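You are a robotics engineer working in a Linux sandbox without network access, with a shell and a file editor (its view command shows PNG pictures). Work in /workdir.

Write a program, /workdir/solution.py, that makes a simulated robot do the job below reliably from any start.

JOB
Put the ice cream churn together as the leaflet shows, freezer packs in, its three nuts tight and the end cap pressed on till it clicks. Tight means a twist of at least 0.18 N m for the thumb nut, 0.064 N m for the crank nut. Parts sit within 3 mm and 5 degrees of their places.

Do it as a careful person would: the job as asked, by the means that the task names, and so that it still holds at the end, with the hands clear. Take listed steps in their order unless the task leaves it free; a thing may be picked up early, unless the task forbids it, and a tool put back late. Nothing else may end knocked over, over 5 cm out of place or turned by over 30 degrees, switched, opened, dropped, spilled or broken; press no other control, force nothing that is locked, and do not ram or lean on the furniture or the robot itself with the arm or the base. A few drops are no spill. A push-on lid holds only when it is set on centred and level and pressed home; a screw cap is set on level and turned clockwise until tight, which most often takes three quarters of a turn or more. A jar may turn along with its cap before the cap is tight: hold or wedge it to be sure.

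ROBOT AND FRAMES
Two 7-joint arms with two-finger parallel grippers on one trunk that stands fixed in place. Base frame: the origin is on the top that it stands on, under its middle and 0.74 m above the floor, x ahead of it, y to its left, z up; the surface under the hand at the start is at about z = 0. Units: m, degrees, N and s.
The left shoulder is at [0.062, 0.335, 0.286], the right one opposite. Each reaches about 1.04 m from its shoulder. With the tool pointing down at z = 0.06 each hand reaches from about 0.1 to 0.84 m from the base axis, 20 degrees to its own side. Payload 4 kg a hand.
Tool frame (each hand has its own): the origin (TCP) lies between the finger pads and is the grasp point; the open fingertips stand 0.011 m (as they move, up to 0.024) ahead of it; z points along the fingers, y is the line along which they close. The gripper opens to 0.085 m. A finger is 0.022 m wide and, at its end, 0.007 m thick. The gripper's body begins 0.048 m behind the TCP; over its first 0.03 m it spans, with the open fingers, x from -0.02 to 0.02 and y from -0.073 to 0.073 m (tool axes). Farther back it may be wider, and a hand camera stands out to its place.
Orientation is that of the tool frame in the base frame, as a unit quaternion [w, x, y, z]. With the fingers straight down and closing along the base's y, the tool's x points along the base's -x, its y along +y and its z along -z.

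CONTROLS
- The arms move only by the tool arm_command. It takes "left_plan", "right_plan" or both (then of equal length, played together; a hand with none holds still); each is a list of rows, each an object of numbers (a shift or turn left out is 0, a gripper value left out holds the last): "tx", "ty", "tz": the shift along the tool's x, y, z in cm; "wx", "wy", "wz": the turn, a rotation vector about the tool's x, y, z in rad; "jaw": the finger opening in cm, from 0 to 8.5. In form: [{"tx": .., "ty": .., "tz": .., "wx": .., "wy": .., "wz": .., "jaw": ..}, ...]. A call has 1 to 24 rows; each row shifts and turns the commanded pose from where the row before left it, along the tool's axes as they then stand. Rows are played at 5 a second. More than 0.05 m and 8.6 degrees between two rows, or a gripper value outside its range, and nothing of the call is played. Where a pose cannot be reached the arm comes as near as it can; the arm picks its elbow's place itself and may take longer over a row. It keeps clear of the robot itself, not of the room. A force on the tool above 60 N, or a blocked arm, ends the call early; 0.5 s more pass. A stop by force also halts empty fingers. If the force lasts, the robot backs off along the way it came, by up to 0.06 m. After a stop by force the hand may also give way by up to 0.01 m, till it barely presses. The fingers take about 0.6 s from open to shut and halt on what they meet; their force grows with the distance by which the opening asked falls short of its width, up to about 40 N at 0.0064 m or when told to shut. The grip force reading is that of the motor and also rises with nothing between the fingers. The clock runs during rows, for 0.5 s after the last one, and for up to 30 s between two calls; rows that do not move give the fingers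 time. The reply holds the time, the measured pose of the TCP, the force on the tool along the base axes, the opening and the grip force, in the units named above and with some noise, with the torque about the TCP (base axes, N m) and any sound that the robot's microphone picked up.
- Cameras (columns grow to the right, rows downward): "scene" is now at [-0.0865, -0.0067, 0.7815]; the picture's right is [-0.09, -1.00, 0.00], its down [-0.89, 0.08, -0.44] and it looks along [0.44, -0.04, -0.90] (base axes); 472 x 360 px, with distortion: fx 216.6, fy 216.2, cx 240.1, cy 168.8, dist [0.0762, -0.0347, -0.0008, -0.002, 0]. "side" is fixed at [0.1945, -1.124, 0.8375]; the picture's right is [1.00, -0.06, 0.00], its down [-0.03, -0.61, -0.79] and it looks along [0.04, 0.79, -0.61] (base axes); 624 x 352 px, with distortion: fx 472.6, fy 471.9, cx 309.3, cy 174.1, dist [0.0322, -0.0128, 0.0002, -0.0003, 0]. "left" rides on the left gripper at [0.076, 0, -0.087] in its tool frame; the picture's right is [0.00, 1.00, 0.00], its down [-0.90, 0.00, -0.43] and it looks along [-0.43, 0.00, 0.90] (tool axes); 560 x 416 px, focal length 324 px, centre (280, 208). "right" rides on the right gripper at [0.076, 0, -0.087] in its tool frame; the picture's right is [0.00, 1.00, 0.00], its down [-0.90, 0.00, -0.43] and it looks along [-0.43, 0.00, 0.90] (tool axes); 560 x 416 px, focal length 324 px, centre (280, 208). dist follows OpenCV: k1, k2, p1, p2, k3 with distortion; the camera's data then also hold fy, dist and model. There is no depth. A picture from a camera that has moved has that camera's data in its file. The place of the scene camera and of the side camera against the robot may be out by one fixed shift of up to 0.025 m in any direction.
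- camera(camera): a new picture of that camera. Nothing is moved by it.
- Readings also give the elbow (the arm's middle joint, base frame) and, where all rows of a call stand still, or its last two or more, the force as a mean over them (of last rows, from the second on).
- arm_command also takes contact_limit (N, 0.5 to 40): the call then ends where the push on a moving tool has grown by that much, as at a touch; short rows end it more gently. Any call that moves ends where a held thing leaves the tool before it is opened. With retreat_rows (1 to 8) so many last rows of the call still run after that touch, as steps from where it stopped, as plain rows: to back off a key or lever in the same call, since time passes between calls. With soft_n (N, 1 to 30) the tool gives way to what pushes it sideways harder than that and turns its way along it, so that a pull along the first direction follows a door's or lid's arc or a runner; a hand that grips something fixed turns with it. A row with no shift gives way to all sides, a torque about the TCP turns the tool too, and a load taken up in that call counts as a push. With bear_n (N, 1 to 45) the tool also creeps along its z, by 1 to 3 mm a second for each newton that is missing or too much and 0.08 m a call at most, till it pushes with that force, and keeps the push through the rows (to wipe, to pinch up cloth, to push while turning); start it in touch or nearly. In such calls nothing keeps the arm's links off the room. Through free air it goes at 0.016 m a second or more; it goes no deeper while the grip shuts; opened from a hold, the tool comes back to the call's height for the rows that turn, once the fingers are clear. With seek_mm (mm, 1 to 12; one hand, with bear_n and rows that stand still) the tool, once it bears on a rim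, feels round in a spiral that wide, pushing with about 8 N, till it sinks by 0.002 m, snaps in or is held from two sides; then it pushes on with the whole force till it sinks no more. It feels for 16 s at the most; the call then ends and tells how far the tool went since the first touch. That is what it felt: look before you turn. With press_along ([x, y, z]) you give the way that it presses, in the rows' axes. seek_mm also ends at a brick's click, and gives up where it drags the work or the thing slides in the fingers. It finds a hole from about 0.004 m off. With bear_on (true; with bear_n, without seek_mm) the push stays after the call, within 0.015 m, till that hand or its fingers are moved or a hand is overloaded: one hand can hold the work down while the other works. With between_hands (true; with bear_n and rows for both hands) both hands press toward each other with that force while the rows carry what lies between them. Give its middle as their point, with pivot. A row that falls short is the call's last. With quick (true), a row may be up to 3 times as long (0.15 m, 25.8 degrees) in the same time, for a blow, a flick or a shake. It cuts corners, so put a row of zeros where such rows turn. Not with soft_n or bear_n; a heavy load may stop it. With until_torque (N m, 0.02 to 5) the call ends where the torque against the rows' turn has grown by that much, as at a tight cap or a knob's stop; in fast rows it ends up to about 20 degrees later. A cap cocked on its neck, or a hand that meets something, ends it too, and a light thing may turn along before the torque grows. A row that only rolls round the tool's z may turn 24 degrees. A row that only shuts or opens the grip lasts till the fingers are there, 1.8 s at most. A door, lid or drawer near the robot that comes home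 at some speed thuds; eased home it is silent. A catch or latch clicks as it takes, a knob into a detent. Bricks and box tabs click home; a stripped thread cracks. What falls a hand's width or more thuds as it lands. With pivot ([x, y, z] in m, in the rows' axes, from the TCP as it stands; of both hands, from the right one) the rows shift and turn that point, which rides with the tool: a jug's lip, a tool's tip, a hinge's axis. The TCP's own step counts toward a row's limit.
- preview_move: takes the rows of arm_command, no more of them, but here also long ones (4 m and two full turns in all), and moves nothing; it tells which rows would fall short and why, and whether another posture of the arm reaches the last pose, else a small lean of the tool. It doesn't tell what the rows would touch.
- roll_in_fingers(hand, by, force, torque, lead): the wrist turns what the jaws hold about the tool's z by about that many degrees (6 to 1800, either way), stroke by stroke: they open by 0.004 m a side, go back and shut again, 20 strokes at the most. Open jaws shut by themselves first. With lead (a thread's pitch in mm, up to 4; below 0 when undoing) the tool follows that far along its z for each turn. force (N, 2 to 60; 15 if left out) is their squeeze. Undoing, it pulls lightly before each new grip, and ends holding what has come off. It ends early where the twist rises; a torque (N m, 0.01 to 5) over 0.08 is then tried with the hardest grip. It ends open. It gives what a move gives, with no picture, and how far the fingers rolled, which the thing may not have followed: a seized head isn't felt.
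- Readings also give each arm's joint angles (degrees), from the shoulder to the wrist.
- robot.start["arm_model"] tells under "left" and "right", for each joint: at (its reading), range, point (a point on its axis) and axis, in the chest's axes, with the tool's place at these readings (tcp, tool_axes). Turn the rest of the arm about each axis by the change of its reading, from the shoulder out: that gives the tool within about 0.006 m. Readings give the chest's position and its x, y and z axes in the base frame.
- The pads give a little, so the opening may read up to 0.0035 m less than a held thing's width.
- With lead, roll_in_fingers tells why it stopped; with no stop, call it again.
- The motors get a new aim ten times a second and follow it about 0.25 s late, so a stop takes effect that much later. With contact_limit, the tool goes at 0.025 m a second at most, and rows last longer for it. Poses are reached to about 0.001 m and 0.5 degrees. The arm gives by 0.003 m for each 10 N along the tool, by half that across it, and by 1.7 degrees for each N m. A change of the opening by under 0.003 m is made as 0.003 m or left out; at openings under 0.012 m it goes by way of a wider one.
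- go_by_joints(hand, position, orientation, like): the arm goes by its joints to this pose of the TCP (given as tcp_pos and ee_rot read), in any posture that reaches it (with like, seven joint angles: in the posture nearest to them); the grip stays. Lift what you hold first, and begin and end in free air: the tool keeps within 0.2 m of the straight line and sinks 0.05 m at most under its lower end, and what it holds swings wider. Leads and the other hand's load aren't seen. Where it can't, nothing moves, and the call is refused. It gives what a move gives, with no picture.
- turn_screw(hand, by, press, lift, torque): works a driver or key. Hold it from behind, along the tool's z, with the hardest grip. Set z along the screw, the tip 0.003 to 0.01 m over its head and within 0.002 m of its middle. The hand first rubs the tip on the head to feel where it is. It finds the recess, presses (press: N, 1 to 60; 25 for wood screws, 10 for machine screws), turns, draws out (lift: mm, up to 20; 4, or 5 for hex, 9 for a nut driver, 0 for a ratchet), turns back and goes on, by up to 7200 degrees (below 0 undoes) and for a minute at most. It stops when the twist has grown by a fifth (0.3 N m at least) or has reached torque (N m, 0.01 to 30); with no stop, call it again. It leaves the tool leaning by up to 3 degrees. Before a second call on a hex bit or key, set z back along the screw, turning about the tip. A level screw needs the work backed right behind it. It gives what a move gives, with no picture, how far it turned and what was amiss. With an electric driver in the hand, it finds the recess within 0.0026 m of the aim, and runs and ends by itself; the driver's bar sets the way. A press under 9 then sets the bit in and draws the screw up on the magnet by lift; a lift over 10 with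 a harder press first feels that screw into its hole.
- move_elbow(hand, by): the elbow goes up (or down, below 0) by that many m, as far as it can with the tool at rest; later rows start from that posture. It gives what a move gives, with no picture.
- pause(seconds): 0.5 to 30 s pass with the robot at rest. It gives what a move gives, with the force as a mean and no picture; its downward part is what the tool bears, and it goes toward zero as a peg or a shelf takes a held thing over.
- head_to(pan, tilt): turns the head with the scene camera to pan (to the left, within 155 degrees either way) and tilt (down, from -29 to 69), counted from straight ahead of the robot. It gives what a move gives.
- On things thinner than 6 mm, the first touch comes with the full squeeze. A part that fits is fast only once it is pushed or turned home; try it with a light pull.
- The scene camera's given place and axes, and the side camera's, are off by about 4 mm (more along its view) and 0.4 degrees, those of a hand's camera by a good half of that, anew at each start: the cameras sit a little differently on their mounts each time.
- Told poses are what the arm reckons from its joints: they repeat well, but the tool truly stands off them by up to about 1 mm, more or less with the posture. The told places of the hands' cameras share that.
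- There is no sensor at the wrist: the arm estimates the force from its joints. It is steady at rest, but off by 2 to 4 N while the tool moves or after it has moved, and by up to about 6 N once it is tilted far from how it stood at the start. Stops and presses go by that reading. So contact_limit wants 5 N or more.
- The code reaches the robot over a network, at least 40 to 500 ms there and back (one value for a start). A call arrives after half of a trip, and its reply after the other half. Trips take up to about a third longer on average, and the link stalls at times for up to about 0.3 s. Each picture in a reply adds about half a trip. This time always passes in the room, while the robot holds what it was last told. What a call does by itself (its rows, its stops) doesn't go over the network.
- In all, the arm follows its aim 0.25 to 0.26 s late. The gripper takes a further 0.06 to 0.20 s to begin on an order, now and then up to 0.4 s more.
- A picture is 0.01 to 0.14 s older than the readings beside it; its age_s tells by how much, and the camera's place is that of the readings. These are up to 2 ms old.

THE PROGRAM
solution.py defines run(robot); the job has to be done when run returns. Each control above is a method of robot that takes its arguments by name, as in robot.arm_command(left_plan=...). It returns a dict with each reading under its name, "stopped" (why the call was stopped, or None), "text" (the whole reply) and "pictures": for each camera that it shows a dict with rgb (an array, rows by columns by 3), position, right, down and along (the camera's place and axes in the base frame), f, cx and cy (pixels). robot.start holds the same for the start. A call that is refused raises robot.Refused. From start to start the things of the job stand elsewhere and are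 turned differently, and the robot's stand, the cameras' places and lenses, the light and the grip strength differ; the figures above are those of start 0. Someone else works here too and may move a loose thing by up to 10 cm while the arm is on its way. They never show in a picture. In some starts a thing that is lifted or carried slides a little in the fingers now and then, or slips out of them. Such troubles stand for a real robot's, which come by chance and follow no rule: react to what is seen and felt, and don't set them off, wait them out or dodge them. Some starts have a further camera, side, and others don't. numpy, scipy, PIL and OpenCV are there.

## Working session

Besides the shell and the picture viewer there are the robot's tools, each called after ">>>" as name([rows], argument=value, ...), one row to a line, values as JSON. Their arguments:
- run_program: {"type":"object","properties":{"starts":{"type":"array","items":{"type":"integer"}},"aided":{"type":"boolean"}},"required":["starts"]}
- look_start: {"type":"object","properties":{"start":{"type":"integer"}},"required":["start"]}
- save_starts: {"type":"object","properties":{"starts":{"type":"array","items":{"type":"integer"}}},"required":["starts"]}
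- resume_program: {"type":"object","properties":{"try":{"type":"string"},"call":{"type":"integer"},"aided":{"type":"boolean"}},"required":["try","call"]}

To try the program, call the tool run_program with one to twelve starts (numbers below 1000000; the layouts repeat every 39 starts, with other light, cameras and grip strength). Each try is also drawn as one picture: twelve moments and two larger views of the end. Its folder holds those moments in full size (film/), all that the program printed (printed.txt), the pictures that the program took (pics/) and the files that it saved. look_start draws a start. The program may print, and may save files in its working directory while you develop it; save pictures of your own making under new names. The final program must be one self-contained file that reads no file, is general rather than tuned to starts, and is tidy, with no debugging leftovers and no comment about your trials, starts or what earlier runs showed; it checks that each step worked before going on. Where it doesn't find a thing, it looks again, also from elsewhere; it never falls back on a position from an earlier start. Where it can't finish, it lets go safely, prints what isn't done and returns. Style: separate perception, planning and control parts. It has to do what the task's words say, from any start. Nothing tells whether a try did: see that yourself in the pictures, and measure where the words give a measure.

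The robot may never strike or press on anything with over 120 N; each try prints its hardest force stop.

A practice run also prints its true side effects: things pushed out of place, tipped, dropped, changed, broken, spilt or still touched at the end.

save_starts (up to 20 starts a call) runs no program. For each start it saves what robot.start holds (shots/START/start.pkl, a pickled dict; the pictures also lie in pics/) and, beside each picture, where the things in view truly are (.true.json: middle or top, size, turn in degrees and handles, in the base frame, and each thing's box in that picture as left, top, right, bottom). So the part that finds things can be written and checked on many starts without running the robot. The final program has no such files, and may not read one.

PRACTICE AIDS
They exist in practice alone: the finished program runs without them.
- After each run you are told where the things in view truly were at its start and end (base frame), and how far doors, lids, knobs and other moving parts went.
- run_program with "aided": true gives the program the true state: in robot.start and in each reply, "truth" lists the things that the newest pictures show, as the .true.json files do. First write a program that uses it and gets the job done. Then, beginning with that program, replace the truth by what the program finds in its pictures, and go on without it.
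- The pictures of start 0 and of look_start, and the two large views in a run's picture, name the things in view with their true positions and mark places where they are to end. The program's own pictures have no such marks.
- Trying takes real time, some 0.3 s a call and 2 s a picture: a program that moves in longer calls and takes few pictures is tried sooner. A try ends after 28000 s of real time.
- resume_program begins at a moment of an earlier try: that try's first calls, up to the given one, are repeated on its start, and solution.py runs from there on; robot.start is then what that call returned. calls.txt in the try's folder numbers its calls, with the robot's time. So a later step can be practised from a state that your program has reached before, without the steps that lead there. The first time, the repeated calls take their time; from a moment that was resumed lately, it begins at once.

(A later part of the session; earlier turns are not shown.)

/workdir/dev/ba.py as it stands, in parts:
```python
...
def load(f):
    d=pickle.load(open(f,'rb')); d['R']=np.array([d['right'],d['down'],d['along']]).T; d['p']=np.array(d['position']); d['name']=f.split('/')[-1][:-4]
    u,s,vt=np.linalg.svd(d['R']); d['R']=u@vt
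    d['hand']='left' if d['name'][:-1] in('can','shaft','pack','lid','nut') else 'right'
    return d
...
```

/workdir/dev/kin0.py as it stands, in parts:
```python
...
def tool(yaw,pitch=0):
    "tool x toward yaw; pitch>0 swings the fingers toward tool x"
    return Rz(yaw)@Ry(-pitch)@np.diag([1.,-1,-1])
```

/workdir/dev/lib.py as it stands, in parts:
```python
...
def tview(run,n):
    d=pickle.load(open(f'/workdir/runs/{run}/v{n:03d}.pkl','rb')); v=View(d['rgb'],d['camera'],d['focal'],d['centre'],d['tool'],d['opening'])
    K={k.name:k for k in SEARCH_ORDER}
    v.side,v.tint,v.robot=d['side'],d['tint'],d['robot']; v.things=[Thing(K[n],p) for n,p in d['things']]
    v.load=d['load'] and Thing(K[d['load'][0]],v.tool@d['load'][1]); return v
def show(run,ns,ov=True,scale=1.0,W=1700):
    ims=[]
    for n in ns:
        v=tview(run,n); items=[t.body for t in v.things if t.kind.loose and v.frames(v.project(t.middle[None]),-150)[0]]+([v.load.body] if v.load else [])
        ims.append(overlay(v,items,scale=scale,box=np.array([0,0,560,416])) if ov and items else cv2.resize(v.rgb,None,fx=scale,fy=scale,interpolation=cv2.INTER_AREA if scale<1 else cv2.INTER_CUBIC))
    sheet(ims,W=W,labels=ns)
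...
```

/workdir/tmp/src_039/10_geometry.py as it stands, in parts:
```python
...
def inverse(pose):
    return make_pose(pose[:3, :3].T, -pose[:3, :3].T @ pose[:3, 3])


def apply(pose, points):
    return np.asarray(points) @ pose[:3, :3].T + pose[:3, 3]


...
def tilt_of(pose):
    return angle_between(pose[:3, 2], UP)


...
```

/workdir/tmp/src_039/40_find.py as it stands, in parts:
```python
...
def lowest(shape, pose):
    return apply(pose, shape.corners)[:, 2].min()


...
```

>>> run_program(starts=[313,314,315,316,317,318,319,320,321,322,323,324])

```text
start 313: the program ran to its end; ended at 1592 s after 507 calls; force stops 0; side effects: none; picture: runs/039_start313/film.png
truly, at the start (base frame, m): churn tub middle [0.278, 0.103, 0.084], turned -89.0 degrees; cream can middle [0.466, 0.427, 0.067], turned 151.0 degrees; dasher shaft middle [0.462, 0.3, 0.101], turned -90.0 degrees; paddle middle [0.24, -0.16, 0.022], turned -45.0 degrees; paddle middle [0.34, -0.16, 0.022], turned -45.0 degrees; paddle middle [0.44, -0.16, 0.022], turned -45.0 degrees; can lid middle [0.28, 0.41, 0.019], turned -90.0 degrees; freezer pack middle [0.22, 0.3, 0.063], turned -90.0 degrees; freezer pack middle [0.28, 0.3, 0.063], turned -90.0 degrees; freezer pack middle [0.34, 0.3, 0.063], turned -90.0 degrees; freezer pack middle [0.327, 0.492, 0.063], turned -166.0 degrees; bridge middle [0.34, -0.065, 0.022], turned 0.0 degrees; bushing middle [0.225, -0.235, 0.017], turned -90.0 degrees; crank middle [0.312, -0.326, 0.038], turned -22.0 degrees; crank grip middle [0.469, -0.286, 0.031], turned -89.0 degrees; thumb nut middle [0.09, 0.441, 0.007], turned 93.0 degrees
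truly, at the end (base frame, m): churn tub middle [0.278, 0.102, 0.084], turned -89.0 degrees; cream can middle [0.277, 0.102, 0.071], turned 92.0 degrees; dasher shaft middle [0.277, 0.102, 0.107], turned -151.0 degrees; paddle middle [0.278, 0.102, 0.105], turned -59.0 degrees; paddle middle [0.277, 0.102, 0.077], turned -60.0 degrees; paddle middle [0.277, 0.102, 0.049], turned -60.0 degrees; can lid middle [0.278, 0.102, 0.135], turned -135.0 degrees; freezer pack middle [0.234, 0.058, 0.067], turned -44.0 degrees; freezer pack middle [0.233, 0.145, 0.067], turned -134.0 degrees; freezer pack middle [0.322, 0.059, 0.067], turned -135.0 degrees; freezer pack middle [0.322, 0.146, 0.067], turned 136.0 degrees; bridge middle [0.277, 0.101, 0.153], turned 91.0 degrees; bushing middle [0.278, 0.102, 0.158], turned -59.0 degrees; crank middle [0.308, 0.118, 0.198], turned 29.0 degrees; crank grip middle [0.338, 0.135, 0.197], turned -23.0 degrees; thumb nut middle [0.277, 0.206, 0.164], turned -2.0 degrees
0 troubles

start 314: the program ran to its end; ended at 1485 s after 483 calls; force stops 0; side effects: none; picture: runs/039_start314/film.png
truly, at the start (base frame, m): churn tub middle [0.28, -0.034, 0.084], turned -12.0 degrees; cream can middle [0.424, 0.351, 0.067], turned -93.0 degrees; dasher shaft middle [0.462, 0.15, 0.101], turned -90.0 degrees; paddle middle [0.24, -0.31, 0.022], turned -45.0 degrees; paddle middle [0.388, -0.347, 0.022], turned -1.0 degrees; paddle middle [0.484, -0.306, 0.022], turned 100.0 degrees; can lid middle [0.28, 0.26, 0.019], turned -90.0 degrees; freezer pack middle [0.22, 0.15, 0.063], turned -90.0 degrees; freezer pack middle [0.28, 0.15, 0.063], turned -90.0 degrees; freezer pack middle [0.485, 0.213, 0.063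], turned -161.0 degrees; freezer pack middle [0.384, 0.225, 0.063], turned 72.0 degrees; bridge middle [0.34, -0.215, 0.022], turned 0.0 degrees; bushing middle [0.225, -0.385, 0.017], turned -90.0 degrees; crank middle [0.385, -0.453, 0.04], turned -72.0 degrees; crank grip middle [0.466, -0.382, 0.031], turned 92.0 degrees; thumb nut middle [0.135, 0.213, 0.007], turned -95.0 degrees
truly, at the end (base frame, m): churn tub middle [0.281, -0.033, 0.084], turned -12.0 degrees; cream can middle [0.281, -0.032, 0.071], turned -149.0 degrees; dasher shaft middle [0.281, -0.033, 0.107], turned -162.0 degrees; paddle middle [0.28, -0.033, 0.049], turned -76.0 degrees; paddle middle [0.281, -0.033, 0.077], turned 104.0 degrees; paddle middle [0.281, -0.033, 0.105], turned 103.0 degrees; can lid middle [0.281, -0.033, 0.135], turned -102.0 degrees; freezer pack middle [0.247, 0.019, 0.067], turned -148.0 degrees; freezer pack middle [0.333, 0.001, 0.067], turned 123.0 degrees; freezer pack middle [0.314, -0.085, 0.067], turned -148.0 degrees; freezer pack middle [0.229, -0.067, 0.067], turned 122.0 degrees; bridge middle [0.281, -0.033, 0.153], turned -12.0 degrees; bushing middle [0.281, -0.034, 0.158], turned -70.0 degrees; crank middle [0.292, -0.067, 0.198], turned -72.0 degrees; crank grip middle [0.302, -0.1, 0.196], turned 145.0 degrees; thumb nut middle [0.382, -0.055, 0.164], turned -146.0 degrees
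0 troubles

start 315: the program ran to its end; ended at 1388 s after 476 calls; force stops 0; side effects: none; picture: runs/039_start315/film.png
truly, at the start (base frame, m): churn tub middle [0.294, 0.26, 0.084], turned -83.0 degrees; cream can middle [0.441, 0.626, 0.067], turned -156.0 degrees; dasher shaft middle [0.466, 0.451, 0.101], turned -92.0 degrees; paddle middle [0.24, -0.01, 0.022], turned -45.0 degrees; paddle middle [0.34, -0.01, 0.022], turned -45.0 degrees; paddle middle [0.44, -0.01, 0.022], turned -45.0 degrees; can lid middle [0.061, 0.479, 0.011], turned 137.0 degrees; freezer pack middle [0.224, 0.458, 0.063], turned -92.0 degrees; freezer pack middle [0.284, 0.457, 0.063], turned -92.0 degrees; freezer pack middle [0.346, 0.625, 0.063], turned 96.0 degrees; freezer pack middle [0.404, 0.453, 0.063], turned -92.0 degrees; bridge middle [0.34, 0.085, 0.022], turned 0.0 degrees; bushing middle [0.457, -0.156, 0.017], turned -155.0 degrees; crank middle [0.386, -0.121, 0.04], turned 45.0 degrees; crank grip middle [0.468, -0.101, 0.031], turned 69.0 degrees; thumb nut middle [0.22, 0.659, 0.015], turned -166.0 degrees
truly, at the end (base frame, m): churn tub middle [0.294, 0.259, 0.084], turned -82.0 degrees; cream can middle [0.295, 0.259, 0.071], turned 93.0 degrees; dasher shaft middle [0.295, 0.259, 0.107], turned -57.0 degrees; paddle middle [0.295, 0.259, 0.105], turned 38.0 degrees; paddle middle [0.295, 0.259, 0.077], turned 38.0 degrees; paddle middle [0.295, 0.259, 0.049], turned -53.0 degrees; can lid middle [0.295, 0.259, 0.135], turned 130.0 degrees; freezer pack middle [0.333, 0.308, 0.067], turned -38.0 degrees; freezer pack middle [0.245, 0.297, 0.067], turned -127.0 degrees; freezer pack middle [0.344, 0.222, 0.067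], turned 53.0 degrees; freezer pack middle [0.257, 0.21, 0.067], turned 143.0 degrees; bridge middle [0.295, 0.26, 0.153], turned -82.0 degrees; bushing middle [0.295, 0.26, 0.158], turned -107.0 degrees; crank middle [0.276, 0.289, 0.198], turned 123.0 degrees; crank grip middle [0.257, 0.318, 0.197], turned 108.0 degrees; thumb nut middle [0.308, 0.156, 0.164], turned 106.0 degrees
0 troubles

start 316: the program ran to its end; ended at 1718 s after 589 calls; force stops 0; side effects: none; picture: runs/039_start316/film.png
truly, at the start (base frame, m): churn tub middle [0.288, -0.046, 0.084], turned -94.0 degrees; cream can middle [0.403, 0.312, 0.067], turned -80.0 degrees; dasher shaft middle [0.452, 0.138, 0.101], turned -90.0 degrees; paddle middle [0.207, -0.317, 0.022], turned -71.0 degrees; paddle middle [0.335, -0.328, 0.022], turned -43.0 degrees; paddle middle [0.435, -0.325, 0.022], turned -43.0 degrees; can lid middle [0.058, 0.17, 0.011], turned -119.0 degrees; freezer pack middle [0.21, 0.137, 0.063], turned -90.0 degrees; freezer pack middle [0.27, 0.137, 0.063], turned -90.0 degrees; freezer pack middle [0.309, 0.224, 0.063], turned 110.0 degrees; freezer pack middle [0.458, 0.023, 0.011], turned -124.0 degrees; bridge middle [0.332, -0.233, 0.022], turned 2.0 degrees; bushing middle [0.222, -0.407, 0.017], turned -88.0 degrees; crank middle [0.379, -0.44, 0.04], turned 82.0 degrees; crank grip middle [0.431, -0.434, 0.031], turned -47.0 degrees; thumb nut middle [0.214, 0.337, 0.015], turned -90.0 degrees
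truly, at the end (base frame, m): churn tub middle [0.288, -0.047, 0.084], turned -94.0 degrees; cream can middle [0.288, -0.047, 0.071], turned -131.0 degrees; dasher shaft middle [0.289, -0.047, 0.107], turned -153.0 degrees; paddle middle [0.288, -0.046, 0.049], turned -64.0 degrees; paddle middle [0.289, -0.047, 0.105], turned 26.0 degrees; paddle middle [0.289, -0.047, 0.077], turned 26.0 degrees; can lid middle [0.289, -0.047, 0.135], turned -169.0 degrees; freezer pack middle [0.248, 0.0, 0.067], turned -140.0 degrees; freezer pack middle [0.242, -0.088, 0.067], turned -49.0 degrees; freezer pack middle [0.329, -0.095, 0.067], turned 41.0 degrees; freezer pack middle [0.335, -0.006, 0.067], turned 130.0 degrees; bridge middle [0.288, -0.046, 0.153], turned 86.0 degrees; bushing middle [0.289, -0.047, 0.158], turned -63.0 degrees; crank middle [0.305, -0.078, 0.198], turned -63.0 degrees; crank grip middle [0.321, -0.108, 0.197], turned 48.0 degrees; thumb nut middle [0.297, 0.056, 0.164], turned -119.0 degrees
3 troubles

start 317: the program ran to its end; ended at 1688 s after 547 calls; force stops 0; side effects: none; picture: runs/039_start317/film.png
truly, at the start (base frame, m): churn tub middle [0.28, 0.158, 0.084], turned -93.0 degrees; cream can middle [0.452, 0.465, 0.067], turned 164.0 degrees; dasher shaft middle [0.462, 0.35, 0.101], turned -90.0 degrees; paddle middle [0.181, -0.16, 0.021], turned -106.0 degrees; paddle middle [0.315, -0.101, 0.022], turned -135.0 degrees; paddle middle [0.487, -0.132, 0.022], turned -118.0 degrees; can lid middle [0.06, 0.506, 0.011], turned -99.0 degrees; freezer pack middle [0.147, 0.279, 0.011], turned -19.0 degrees; freezer pack middle [0.482, 0.275, 0.055], turned -87.0 degrees; freezer pack middle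 [0.34, 0.35, 0.063], turned -90.0 degrees; freezer pack middle [0.409, 0.27, 0.055], turned -97.0 degrees; bridge middle [0.34, -0.015, 0.022], turned 0.0 degrees; bushing middle [0.361, -0.289, 0.012], turned -125.0 degrees; crank middle [0.319, -0.197, 0.04], turned 0.0 degrees; crank grip middle [0.44, -0.225, 0.031], turned 149.0 degrees; thumb nut middle [0.225, 0.55, 0.015], turned -90.0 degrees
truly, at the end (base frame, m): churn tub middle [0.279, 0.157, 0.084], turned -93.0 degrees; cream can middle [0.279, 0.157, 0.071], turned 73.0 degrees; dasher shaft middle [0.279, 0.157, 0.107], turned -141.0 degrees; paddle middle [0.279, 0.157, 0.105], turned -54.0 degrees; paddle middle [0.279, 0.156, 0.049], turned -143.0 degrees; paddle middle [0.279, 0.156, 0.077], turned -145.0 degrees; can lid middle [0.279, 0.157, 0.135], turned -130.0 degrees; freezer pack middle [0.233, 0.116, 0.067], turned 132.0 degrees; freezer pack middle [0.326, 0.198, 0.067], turned -48.0 degrees; freezer pack middle [0.238, 0.203, 0.067], turned -138.0 degrees; freezer pack middle [0.32, 0.11, 0.067], turned -139.0 degrees; bridge middle [0.28, 0.156, 0.153], turned 87.0 degrees; bushing middle [0.28, 0.157, 0.158], turned 57.0 degrees; crank middle [0.306, 0.179, 0.198], turned 39.0 degrees; crank grip middle [0.332, 0.201, 0.197], turned 173.0 degrees; thumb nut middle [0.286, 0.261, 0.164], turned -121.0 degrees
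1 troubles

start 318: the program ran to its end; ended at 1402 s after 454 calls; force stops 0; side effects: none; picture: runs/039_start318/film.png
truly, at the start (base frame, m): churn tub middle [0.3, -0.136, 0.084], turned -89.0 degrees; cream can middle [0.478, 0.22, 0.067], turned -165.0 degrees; dasher shaft middle [0.462, 0.05, 0.101], turned -90.0 degrees; paddle middle [0.217, -0.418, 0.022], turned -44.0 degrees; paddle middle [0.317, -0.416, 0.022], turned -44.0 degrees; paddle middle [0.417, -0.414, 0.022], turned -44.0 degrees; can lid middle [0.212, 0.152, 0.019], turned -14.0 degrees; freezer pack middle [0.22, 0.05, 0.063], turned -90.0 degrees; freezer pack middle [0.447, -0.038, 0.055], turned -22.0 degrees; freezer pack middle [0.331, 0.152, 0.063], turned -159.0 degrees; freezer pack middle [0.37, 0.257, 0.063], turned -49.0 degrees; bridge middle [0.314, -0.321, 0.022], turned 1.0 degrees; bushing middle [0.502, -0.531, 0.009], turned 170.0 degrees; crank middle [0.296, -0.549, 0.04], turned -69.0 degrees; crank grip middle [0.359, -0.569, 0.031], turned 31.0 degrees; thumb nut middle [0.041, 0.183, 0.007], turned 159.0 degrees
truly, at the end (base frame, m): churn tub middle [0.299, -0.136, 0.084], turned -89.0 degrees; cream can middle [0.299, -0.137, 0.071], turned -162.0 degrees; dasher shaft middle [0.299, -0.137, 0.107], turned -112.0 degrees; paddle middle [0.299, -0.137, 0.105], turned -25.0 degrees; paddle middle [0.299, -0.137, 0.077], turned -25.0 degrees; paddle middle [0.299, -0.137, 0.049], turned -21.0 degrees; can lid middle [0.299, -0.136, 0.135], turned -65.0 degrees; freezer pack middle [0.344, -0.179, 0.067], turned -134.0 degrees; freezer pack middle [0.342, -0.091, 0.067], turned -44.0 degrees; freezer pack middle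 [0.254, -0.092, 0.067], turned -134.0 degrees; freezer pack middle [0.256, -0.181, 0.067], turned -44.0 degrees; bridge middle [0.299, -0.137, 0.153], turned 91.0 degrees; bushing middle [0.299, -0.137, 0.158], turned -118.0 degrees; crank middle [0.312, -0.105, 0.198], turned 68.0 degrees; crank grip middle [0.324, -0.073, 0.197], turned 106.0 degrees; thumb nut middle [0.297, -0.032, 0.164], turned 100.0 degrees
0 troubles

start 319: the program ran to its end; ended at 1503 s after 509 calls; force stops 0; side effects: none; picture: runs/039_start319/film.png
truly, at the start (base frame, m): churn tub middle [0.289, 0.11, 0.084], turned -90.0 degrees; cream can middle [0.415, 0.5, 0.067], turned 94.0 degrees; dasher shaft middle [0.462, 0.3, 0.101], turned -90.0 degrees; paddle middle [0.193, -0.154, 0.022], turned -40.0 degrees; paddle middle [0.349, -0.148, 0.022], turned -157.0 degrees; paddle middle [0.445, -0.312, 0.022], turned -27.0 degrees; can lid middle [0.043, 0.443, 0.011], turned 93.0 degrees; freezer pack middle [0.22, 0.3, 0.063], turned -90.0 degrees; freezer pack middle [0.428, 0.225, 0.055], turned 147.0 degrees; freezer pack middle [0.409, 0.387, 0.063], turned 141.0 degrees; freezer pack middle [0.4, 0.3, 0.063], turned -90.0 degrees; bridge middle [0.34, -0.065, 0.022], turned 0.0 degrees; bushing middle [0.225, -0.235, 0.017], turned -90.0 degrees; crank middle [0.481, -0.202, 0.04], turned -115.0 degrees; crank grip middle [0.341, -0.348, 0.011], turned 178.0 degrees; thumb nut middle [0.225, 0.5, 0.015], turned -90.0 degrees
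truly, at the end (base frame, m): churn tub middle [0.289, 0.11, 0.084], turned -91.0 degrees; cream can middle [0.288, 0.11, 0.071], turned 19.0 degrees; dasher shaft middle [0.288, 0.11, 0.107], turned -148.0 degrees; paddle middle [0.288, 0.11, 0.077], turned 36.0 degrees; paddle middle [0.288, 0.111, 0.049], turned -145.0 degrees; paddle middle [0.288, 0.11, 0.105], turned 36.0 degrees; can lid middle [0.288, 0.11, 0.135], turned 60.0 degrees; freezer pack middle [0.244, 0.066, 0.067], turned -46.0 degrees; freezer pack middle [0.332, 0.066, 0.067], turned 43.0 degrees; freezer pack middle [0.245, 0.154, 0.067], turned 44.0 degrees; freezer pack middle [0.333, 0.154, 0.067], turned -46.0 degrees; bridge middle [0.288, 0.109, 0.153], turned 89.0 degrees; bushing middle [0.288, 0.11, 0.158], turned -59.0 degrees; crank middle [0.307, 0.081, 0.198], turned -58.0 degrees; crank grip middle [0.325, 0.052, 0.197], turned -165.0 degrees; thumb nut middle [0.29, 0.214, 0.164], turned -167.0 degrees
1 troubles

start 320: the program ran to its end; ended at 1601 s after 510 calls; force stops 0; side effects: none; picture: runs/039_start320/film.png
truly, at the start (base frame, m): churn tub middle [0.322, -0.04, 0.084], turned 2.0 degrees; cream can middle [0.41, 0.308, 0.067], turned 29.0 degrees; dasher shaft middle [0.464, 0.16, 0.101], turned -90.0 degrees; paddle middle [0.229, -0.291, 0.022], turned -49.0 degrees; paddle middle [0.329, -0.298, 0.022], turned -49.0 degrees; paddle middle [0.444, -0.355, 0.022], turned -171.0 degrees; can lid middle [0.08, 0.191, 0.011], turned -91.0 degrees; freezer pack middle [0.222, 0.159, 0.063], turned -90.0 degrees; freezer pack middle [0.282, 0.159, 0.063], turned -90.0 degrees; freezer pack middle [0.342, 0.159, 0.063], turned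 -90.0 degrees; freezer pack middle [0.464, 0.212, 0.063], turned 16.0 degrees; bridge middle [0.336, -0.203, 0.022], turned -4.0 degrees; bushing middle [0.215, -0.438, 0.017], turned -178.0 degrees; crank middle [0.302, -0.383, 0.04], turned -4.0 degrees; crank grip middle [0.475, -0.262, 0.031], turned -154.0 degrees; thumb nut middle [0.202, 0.335, 0.015], turned -14.0 degrees
truly, at the end (base frame, m): churn tub middle [0.322, -0.041, 0.084], turned 2.0 degrees; cream can middle [0.322, -0.04, 0.071], turned -28.0 degrees; dasher shaft middle [0.322, -0.04, 0.107], turned -165.0 degrees; paddle middle [0.322, -0.039, 0.049], turned -75.0 degrees; paddle middle [0.322, -0.04, 0.077], turned -76.0 degrees; paddle middle [0.322, -0.04, 0.105], turned -74.0 degrees; can lid middle [0.322, -0.04, 0.135], turned -148.0 degrees; freezer pack middle [0.364, 0.005, 0.067], turned -43.0 degrees; freezer pack middle [0.28, -0.087, 0.067], turned 137.0 degrees; freezer pack middle [0.368, -0.083, 0.067], turned -134.0 degrees; freezer pack middle [0.276, 0.002, 0.067], turned 48.0 degrees; bridge middle [0.322, -0.042, 0.153], turned 2.0 degrees; bushing middle [0.322, -0.041, 0.158], turned -177.0 degrees; crank middle [0.331, -0.074, 0.198], turned -75.0 degrees; crank grip middle [0.34, -0.107, 0.197], turned -108.0 degrees; thumb nut middle [0.218, -0.045, 0.164], turned -54.0 degrees
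0 troubles

start 321: the program ran to its end; ended at 577 s after 317 calls; force stops 0; side effects: ch ice3 is still touched; picture: runs/039_start321/film.png
truly, at the start (base frame, m): churn tub middle [0.247, -0.052, 0.084], turned 174.0 degrees; cream can middle [0.426, 0.33, 0.067], turned -55.0 degrees; dasher shaft middle [0.462, 0.15, 0.101], turned -90.0 degrees; paddle middle [0.24, -0.31, 0.022], turned -45.0 degrees; paddle middle [0.34, -0.31, 0.022], turned -45.0 degrees; paddle middle [0.465, -0.323, 0.022], turned -25.0 degrees; can lid middle [0.088, 0.211, 0.011], turned 160.0 degrees; freezer pack middle [0.22, 0.15, 0.063], turned -90.0 degrees; freezer pack middle [0.28, 0.15, 0.063], turned -90.0 degrees; freezer pack middle [0.314, 0.236, 0.063], turned -88.0 degrees; freezer pack middle [0.472, 0.028, 0.011], turned -2.0 degrees; bridge middle [0.34, -0.215, 0.022], turned 0.0 degrees; bushing middle [0.182, -0.486, 0.014], turned 154.0 degrees; crank middle [0.319, -0.397, 0.04], turned 0.0 degrees; crank grip middle [0.339, -0.463, 0.031], turned -161.0 degrees; thumb nut middle [0.225, 0.35, 0.015], turned -90.0 degrees
truly, at the end (base frame, m): churn tub middle [0.247, -0.052, 0.084], turned 174.0 degrees; cream can middle [0.247, -0.051, 0.071], turned -120.0 degrees; dasher shaft middle [0.247, -0.052, 0.107], turned -156.0 degrees; paddle middle [0.247, -0.052, 0.049], turned -65.0 degrees; paddle middle [0.247, -0.051, 0.105], turned 24.0 degrees; paddle middle [0.247, -0.052, 0.077], turned 20.0 degrees; can lid middle [0.248, -0.051, 0.135], turned 139.0 degrees; freezer pack middle [0.199, -0.092, 0.067], turned -51.0 degrees; freezer pack middle [0.286, -0.101, 0.067], turned -141.0 degrees; freezer pack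 middle [0.295, -0.012, 0.067], turned -50.0 degrees; freezer pack middle [0.53, 0.419, 0.058], turned 80.0 degrees; bridge middle [0.34, -0.215, 0.022], turned 0.0 degrees; bushing middle [0.182, -0.486, 0.014], turned 154.0 degrees; crank middle [0.319, -0.397, 0.04], turned 0.0 degrees; crank grip middle [0.339, -0.463, 0.031], turned -161.0 degrees; thumb nut middle [0.225, 0.35, 0.015], turned -90.0 degrees
Stopped, because something is in the way on the table. Not fitted: freezer pack, bridge, thumb nut, thumb nut, bushing, crank, crank grip, crank nut, end cap.
The hands are not clear, because something is in the way on the table.
15 troubles

start 322: the program ran to its end; ended at 1467 s after 513 calls; force stops 0; side effects: none; picture: runs/039_start322/film.png
truly, at the start (base frame, m): churn tub middle [0.27, -0.136, 0.084], turned -87.0 degrees; cream can middle [0.461, 0.235, 0.067], turned -4.0 degrees; dasher shaft middle [0.462, 0.05, 0.101], turned -90.0 degrees; paddle middle [0.194, -0.419, 0.021], turned -154.0 degrees; paddle middle [0.35, -0.417, 0.022], turned -44.0 degrees; paddle middle [0.47, -0.463, 0.022], turned -29.0 degrees; can lid middle [0.048, 0.126, 0.011], turned -75.0 degrees; freezer pack middle [0.22, 0.05, 0.063], turned -90.0 degrees; freezer pack middle [0.387, 0.115, 0.063], turned -39.0 degrees; freezer pack middle [0.463, -0.072, 0.027], turned 101.0 degrees; freezer pack middle [0.323, 0.169, 0.063], turned 108.0 degrees; bridge middle [0.348, -0.322, 0.022], turned 1.0 degrees; bushing middle [0.421, -0.547, 0.017], turned 76.0 degrees; crank middle [0.374, -0.546, 0.04], turned 98.0 degrees; crank grip middle [0.318, -0.53, 0.031], turned 106.0 degrees; thumb nut middle [0.225, 0.25, 0.015],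 turned -90.0 degrees
truly, at the end (base frame, m): churn tub middle [0.27, -0.136, 0.084], turned -86.0 degrees; cream can middle [0.27, -0.137, 0.071], turned 14.0 degrees; dasher shaft middle [0.27, -0.136, 0.107], turned -120.0 degrees; paddle middle [0.27, -0.136, 0.105], turned -26.0 degrees; paddle middle [0.27, -0.136, 0.077], turned 61.0 degrees; paddle middle [0.27, -0.137, 0.049], turned 65.0 degrees; can lid middle [0.27, -0.136, 0.135], turned -122.0 degrees; freezer pack middle [0.317, -0.178, 0.067], turned -132.0 degrees; freezer pack middle [0.223, -0.095, 0.067], turned 49.0 degrees; freezer pack middle [0.311, -0.089, 0.067], turned 138.0 degrees; freezer pack middle [0.23, -0.183, 0.067], turned 139.0 degrees; bridge middle [0.27, -0.136, 0.153], turned 94.0 degrees; bushing middle [0.27, -0.136, 0.158], turned 154.0 degrees; crank middle [0.287, -0.106, 0.198], turned 60.0 degrees; crank grip middle [0.304, -0.076, 0.197], turned -155.0 degrees; thumb nut middle [0.264, -0.033, 0.164], turned -114.0 degrees
1 troubles

start 323: the program ran to its end; ended at 1472 s after 497 calls; force stops 0; side effects: none; picture: runs/039_start323/film.png
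truly, at the start (base frame, m): churn tub middle [0.329, 0.15, 0.084], turned -177.0 degrees; cream can middle [0.457, 0.555, 0.067], turned 94.0 degrees; dasher shaft middle [0.462, 0.35, 0.101], turned -90.0 degrees; paddle middle [0.24, -0.11, 0.022], turned -45.0 degrees; paddle middle [0.34, -0.11, 0.022], turned -45.0 degrees; paddle middle [0.469, -0.117, 0.022], turned -162.0 degrees; can lid middle [0.3, 0.461, 0.019], turned 93.0 degrees; freezer pack middle [0.22, 0.35, 0.063], turned -90.0 degrees; freezer pack middle [0.274, 0.269, 0.049], turned -176.0 degrees; freezer pack middle [0.34, 0.35, 0.063], turned -90.0 degrees; freezer pack middle [0.391, 0.446, 0.063], turned 42.0 degrees; bridge middle [0.34, -0.015, 0.022], turned 0.0 degrees; bushing middle [0.177, -0.209, 0.012], turned 143.0 degrees; crank middle [0.187, -0.274, 0.032], turned -2.0 degrees; crank grip middle [0.305, -0.263, 0.031], turned 88.0 degrees; thumb nut middle [0.028, 0.467, 0.007], turned 22.0 degrees
truly, at the end (base frame, m): churn tub middle [0.329, 0.151, 0.084], turned -178.0 degrees; cream can middle [0.329, 0.152, 0.071], turned 21.0 degrees; dasher shaft middle [0.329, 0.152, 0.107], turned -158.0 degrees; paddle middle [0.329, 0.152, 0.105], turned 24.0 degrees; paddle middle [0.329, 0.152, 0.077], turned 23.0 degrees; paddle middle [0.329, 0.152, 0.049], turned -158.0 degrees; can lid middle [0.329, 0.151, 0.135], turned 38.0 degrees; freezer pack middle [0.287, 0.105, 0.067], turned 137.0 degrees; freezer pack middle [0.374, 0.109, 0.067], turned -132.0 degrees; freezer pack middle [0.371, 0.197, 0.067], turned -42.0 degrees; freezer pack middle [0.283, 0.193, 0.067], turned -133.0 degrees; bridge middle [0.33, 0.151, 0.153], turned -178.0 degrees; bushing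 middle [0.33, 0.151, 0.158], turned 154.0 degrees; crank middle [0.343, 0.119, 0.198], turned -68.0 degrees; crank grip middle [0.356, 0.088, 0.197], turned 118.0 degrees; thumb nut middle [0.225, 0.146, 0.164], turned -85.0 degrees
0 troubles

start 324: the program ran to its end; ended at 1456 s after 475 calls; force stops 0; side effects: none; picture: runs/039_start324/film.png
truly, at the start (base frame, m): churn tub middle [0.293, 0.154, 0.084], turned -87.0 degrees; cream can middle [0.489, 0.528, 0.067], turned 11.0 degrees; dasher shaft middle [0.474, 0.358, 0.101], turned -88.0 degrees; paddle middle [0.207, -0.098, 0.022], turned 169.0 degrees; paddle middle [0.372, -0.131, 0.022], turned -14.0 degrees; paddle middle [0.48, -0.126, 0.022], turned -78.0 degrees; can lid middle [0.288, 0.462, 0.019], turned -88.0 degrees; freezer pack middle [0.232, 0.35, 0.063], turned -88.0 degrees; freezer pack middle [0.292, 0.352, 0.063], turned -88.0 degrees; freezer pack middle [0.439, 0.234, 0.055], turned 54.0 degrees; freezer pack middle [0.412, 0.356, 0.063], turned -88.0 degrees; bridge middle [0.34, -0.015, 0.022], turned 0.0 degrees; bushing middle [0.239, -0.2, 0.017], turned 38.0 degrees; crank middle [0.229, -0.251, 0.04], turned -174.0 degrees; crank grip middle [0.478, -0.213, 0.031], turned 87.0 degrees; thumb nut middle [0.043, 0.44, 0.007], turned 46.0 degrees
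truly, at the end (base frame, m): churn tub middle [0.293, 0.153, 0.084], turned -87.0 degrees; cream can middle [0.293, 0.153, 0.071], turned -46.0 degrees; dasher shaft middle [0.294, 0.153, 0.107], turned -144.0 degrees; paddle middle [0.294, 0.153, 0.105], turned -146.0 degrees; paddle middle [0.293, 0.153, 0.077], turned 31.0 degrees; can lid middle [0.294, 0.153, 0.135], turned -144.0 degrees; freezer pack middle [0.252, 0.106, 0.067], turned 138.0 degrees; freezer pack middle [0.248, 0.195, 0.067], turned -132.0 degrees; freezer pack middle [0.34, 0.111, 0.067], turned 48.0 degrees; freezer pack middle [0.334, 0.199, 0.067], turned -42.0 degrees; bridge middle [0.294, 0.153, 0.153], turned -87.0 degrees; bushing middle [0.294, 0.153, 0.158], turned 64.0 degrees; crank middle [0.315, 0.124, 0.198], turned -54.0 degrees; crank grip middle [0.335, 0.097, 0.196], turned 92.0 degrees; thumb nut middle [0.288, 0.256, 0.164], turned -22.0 degrees; thumb nut middle [0.299, 0.049, 0.164], turned 168.0 degrees
0 troubles
```

```bash
cd /workdir; for r in runs/039_*; do echo "-- $r"; awk '/^== step/{st=$3" "$4} /TROUBLE/{print st": "substr($0,1,140)}' $r/log.txt | uniq -f3; done; awk '/^== step 10/{p=1} p' runs/039_start321/log.txt | cut -c1-170 | head -70
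```

```text
-- runs/039_start313
-- runs/039_start314
-- runs/039_start315
-- runs/039_start316
8 freezer:   TROUBLE 173 v34 the freezer pack slipped out of the fingers
10 freezer:   TROUBLE 251 v47 the left arm refused a move: it found no way there; nothing moved
12 thumb:   TROUBLE 317 v56 the right hand missed its grip
-- runs/039_start317
18 end:   TROUBLE 515 v95 the right arm refused a move: it found no way there; nothing moved
-- runs/039_start318
-- runs/039_start319
13 thumb:   TROUBLE 311 v57 the left hand missed its grip
-- runs/039_start320
-- runs/039_start321
10 freezer:   TROUBLE 219 v41 the right arm refused a move: it found no way there; nothing moved
10 freezer:   TROUBLE 223 v41 the freezer pack slipped out of the fingers
10 freezer:   TROUBLE 269 v54 the left arm refused a move: it found no way there; nothing moved
10 freezer:   TROUBLE 277 v55 the freezer pack sits askew in the hand
10 freezer:   TROUBLE 280 v56 something is in the way on the table
10 freezer:   TROUBLE 284 v57 something is in the way on the table
10 freezer:   TROUBLE 288 v58 something is in the way on the table
10 freezer:   TROUBLE 292 v59 something is in the way on the table
10 freezer:   TROUBLE 296 v60 something is in the way on the table
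10 freezer:   TROUBLE 301 v61 something is in the way on the table
10 freezer:   TROUBLE 305 v62 something is in the way on the table
10 freezer:   TROUBLE 308 v63 something is in the way on the table
10 freezer:   TROUBLE 311 v64 something is in the way on the table
10 freezer:   TROUBLE 314 v65 something is in the way on the table
10 freezer:   TROUBLE 317 v66 something is in the way on the table
-- runs/039_start322
1 can:   TROUBLE 34 v13 the can slipped out of the fingers
-- runs/039_start323
-- runs/039_start324
== step 10 freezer pack call 205 t 391 real 589 rss 206
  plan right [471.6 27.1 10.3] pitch 60 hold 4 cost 11.5 to [550.0 420.0 -0.5] tilt 0 1.6s
  update v40 freezer pack True [0.1 2.7 0.1][-0.4 0.2 0.2] tilt 90.2 score 0.782
  update v41 freezer pack True [0.0 1.3 0.4][-0.9 0.3 0.1] tilt 89.8 score 0.79
  plan right [471.8 28.4 11.5] pitch 60 hold 4 cost 10.6 to [550.0 420.0 -0.5] tilt 0 1.5s
  close right w 54
  grip 217 w 54 [0.5 0.6 0.3][-0.0 0.2 0.3]
  REFUSED go_by_joints it found no way there; nothing moved
  TROUBLE 219 v41 the right arm refused a move: it found no way there; nothing moved
  preview every row is in reach
  preview every row is in reach
  # 223 arm_ r {} F [-3.2 2.5 -1.7]  heard: thud|stopped in row 9 (right hand): the held thing left the tool; the commanded pose is now the measured one
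  TROUBLE 223 v41 the freezer pack slipped out of the fingers
  swing right [66.7 56.7 15.6 66.5 -9.1 -1.1 -9.2] [60.0 57.6 -0.0 64.0 -82.2 -9.0 77.3]
  found v53 freezer pack [438.5 457.7 26.7] tilt 89.7 0.743
== step 10 freezer pack call 256 t 480 real 711 rss 221
  plan left [438.5 457.7 26.7] pitch -52 hold 5 cost 12.6 to [530.0 420.0 -0.5] tilt 0 1.2s
  update v54 freezer pack True [-0.8 0.2 -0.3][0.1 0.3 -0.1] tilt 89.3 score 0.734
  plan left [437.7 457.9 26.7] pitch -52 hold 5 cost 12.7 to [530.0 420.0 -0.5] tilt 0 1.7s
  close left w 20.9
  grip 267 w 20.9 [-0.0 0.6 -0.3][-0.0 -0.3 0.3]
  REFUSED go_by_joints it found no way there; nothing moved
  TROUBLE 269 v54 the left arm refused a move: it found no way there; nothing moved
  preview every row is in reach
  preview every row is in reach
  TROUBLE 277 v55 the freezer pack sits askew in the hand
  inhand v56 [-0.2 0.0 0.1][0.6 2.1 -0.0] sup 0.577 193
  # 280 arm_ l {'contact_limit': 7} F [-3.5 -0.5 -0.7]  stopped in row 7 (left hand): the force on the tool changed by as much as was asked; the commanded pose now lies o
  TROUBLE 280 v56 something is in the way on the table
  inhand v57 [-0.0 -0.1 -0.1][0.1 -0.0 -0.0] sup 0.588 190
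  # 284 arm_ l {'contact_limit': 7} F [-1.5 -2.8 -1.2]  stopped in row 7 (left hand): the force on the tool changed by as much as was asked; the commanded pose now lies o
  TROUBLE 284 v57 something is in the way on the table
  inhand v58 [-0.0 -0.0 0.0][-0.1 -0.5 -0.0] sup 0.606 189
  # 288 arm_ l {'contact_limit': 7} F [-2.0 -1.9 0.5]  stopped in row 7 (left hand): the force on the tool changed by as much as was asked; the commanded pose now lies on
  TROUBLE 288 v58 something is in the way on the table
  inhand v59 [0.0 0.0 -0.1][-0.0 0.0 0.0] sup 0.584 187
  # 292 arm_ l {'contact_limit': 7} F [-0.9 -3.2 0.2]  stopped in row 7 (left hand): the force on the tool changed by as much as was asked; the commanded pose now lies on
  TROUBLE 292 v59 something is in the way on the table
  inhand v60 [-0.5 0.1 0.7][0.5 2.8 0.0] sup 0.613 200
  # 296 arm_ l {'contact_limit': 7} F [-1.2 -3.2 0.0]  stopped in row 7 (left hand): the force on the tool changed by as much as was asked; the commanded pose now lies on
  TROUBLE 296 v60 something is in the way on the table
  inhand v61 [0.5 -0.1 -1.2][-0.5 -1.9 -0.0] sup 0.602 189
  # 301 arm_ l {'contact_limit': 7} F [-1.4 -1.4 1.0]  stopped in row 4 (left hand): the force on the tool changed by as much as was asked; the commanded pose now lies on
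  TROUBLE 301 v61 something is in the way on the table
  inhand v62 [1.4 0.2 0.5][-1.0 -1.0 0.0] sup 0.547 193
  # 305 arm_ l {'contact_limit': 7} F [-2.4 -2.5 -0.1]  stopped in row 3 (left hand): the force on the tool changed by as much as was asked; the commanded pose now lies o
  TROUBLE 305 v62 something is in the way on the table
  inhand v63 [-0.6 0.2 -0.6][-0.3 3.1 0.0] sup 0.568 199
  # 308 arm_ l {'contact_limit': 7} F [0.1 -0.8 -1.6]  stopped in row 3 (left hand): the force on the tool changed by as much as was asked; the commanded pose now lies on
  TROUBLE 308 v63 something is in the way on the table
  inhand v64 [0.1 0.1 -0.1][0.1 1.0 0.0] sup 0.57 206
  # 311 arm_ l {'contact_limit': 7} F [-2.8 -0.8 2.7]  stopped in row 3 (left hand): the force on the tool changed by as much as was asked; the commanded pose now lies on
  TROUBLE 311 v64 something is in the way on the table
  inhand v65 [0.1 -0.0 -0.5][-0.7 2.0 0.0] sup 0.541 215
  # 314 arm_ l {'contact_limit': 7} F [-2.1 2.1 -3.1]  stopped in row 3 (left hand): the force on the tool changed by as much as was asked; the commanded pose now lies on
  TROUBLE 314 v65 something is in the way on the table
  inhand v66 [-0.1 0.1 -0.3][-0.5 1.2 0.0] sup 0.556 217
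  # 317 arm_ l {'contact_limit': 7} F [-1.6 0.9 -1.1]  stopped in row 3 (left hand): the force on the tool changed by as much as was asked; the commanded pose now lies on
  TROUBLE 317 v66 something is in the way on the table
== end 317 t 577 real 839 rss 221
```

```bash
cd /workdir/dev; export OMP_NUM_THREADS=1 OPENBLAS_NUM_THREADS=1; python - <<'E'
from lib import *
run='039_start321'
show(run,[54,55,56,60,62,66],ov=True,scale=1.0)
for n in range(55,67):
    v=tview(run,n); print(n,v.tool[:3,3],180-tilt_of(v.tool),'load',v.load.middle,tilt_of(v.load.pose),lowest(*v.load.body), apply(inverse(v.load.pose),v.tool[:3,3]))
E
sed -n '256,284p' ../runs/039_start321/calls.txt
```

```text
55 [0.5243 0.4314 0.0809] 51.66424973426484 load [0.5301 0.421  0.0944] 0.15806060687342785 0.039567304187727415 [-0.0119  0.0001  0.0418]
56 [0.5291 0.425  0.0822] 22.603105117868722 load [0.5299 0.4199 0.0945] 0.10831764614472428 0.039687227553229946 [-0.0052  0.0001  0.043 ]
57 [0.5311 0.4257 0.0822] 24.758485909557805 load [0.5302 0.4199 0.0947] 0.1393936357213346 0.03988168568082693 [-0.0059 -0.0001  0.0428]
58 [0.533  0.4245 0.0814] 24.648583883644534 load [0.5301 0.4194 0.094 ] 0.28503918279449464 0.039208217980042946 [-0.0059 -0.      0.0427]
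59 [0.5344 0.4232 0.0818] 24.091714564927315 load [0.53   0.4195 0.0943] 0.08513928487600937 0.03951538149991234 [-0.0058  0.      0.0428]
60 [0.5355 0.4215 0.0825] 24.380978535872885 load [0.5302 0.4196 0.0952] 0.2709630504736215 0.04029722662092966 [-0.0057  0.      0.0426]
61 [0.5362 0.4156 0.0821] 27.069649379518864 load [0.5306 0.4199 0.0946] 0.12428872846214431 0.0397974534049732 [-0.0071 -0.0003  0.0428]
62 [0.5353 0.4178 0.0815] 24.943486511100275 load [0.53   0.4198 0.0946] 0.08293279260849248 0.03980281675271227 [-0.0057  0.      0.0421]
63 [0.5344 0.42   0.0828] 24.284549228355615 load [0.5301 0.4201 0.0949] 0.29366573207085767 0.03996726269917712 [-0.0044  0.0001  0.0433]
64 [0.533  0.4153 0.0815] 26.94191169214784 load [0.5303 0.4199 0.0945] 0.1058505713102034 0.03970842095146123 [-0.0053 -0.      0.0422]
65 [0.5314 0.4149 0.0817] 28.111058999357624 load [0.5303 0.4202 0.0949] 0.10361033648286382 0.0401054390998023 [-0.0054 -0.0002  0.0421]
66 [0.5289 0.4149 0.0812] 29.96881024103456 load [0.5299 0.4204 0.095 ] 0.15020214818608843 0.04019942413395729 [-0.0056  0.      0.0415]
256 485.6 s go_by_joints
257 488.9 s go_by_joints
258 490.0 s arm_command
259 493.9 s go_by_joints
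260 497.8 s go_by_joints
261 499.0 s arm_command
262 499.1 s camera
263 501.6 s arm_command
264 504.6 s arm_command
265 506.2 s arm_command
266 507.1 s arm_command
267 509.7 s arm_command
268 509.9 s preview_move
269 515.2 s arm_command
270 515.3 s preview_move
271 517.1 s arm_command
272 521.1 s go_by_joints
273 524.1 s go_by_joints
274 525.9 s arm_command
275 526.0 s camera
276 528.6 s go_by_joints
277 528.6 s camera
278 531.0 s arm_command
279 532.5 s arm_command
280 533.9 s go_by_joints
281 533.9 s camera
282 536.2 s arm_command
283 537.7 s arm_command
284 539.1 s go_by_joints
```

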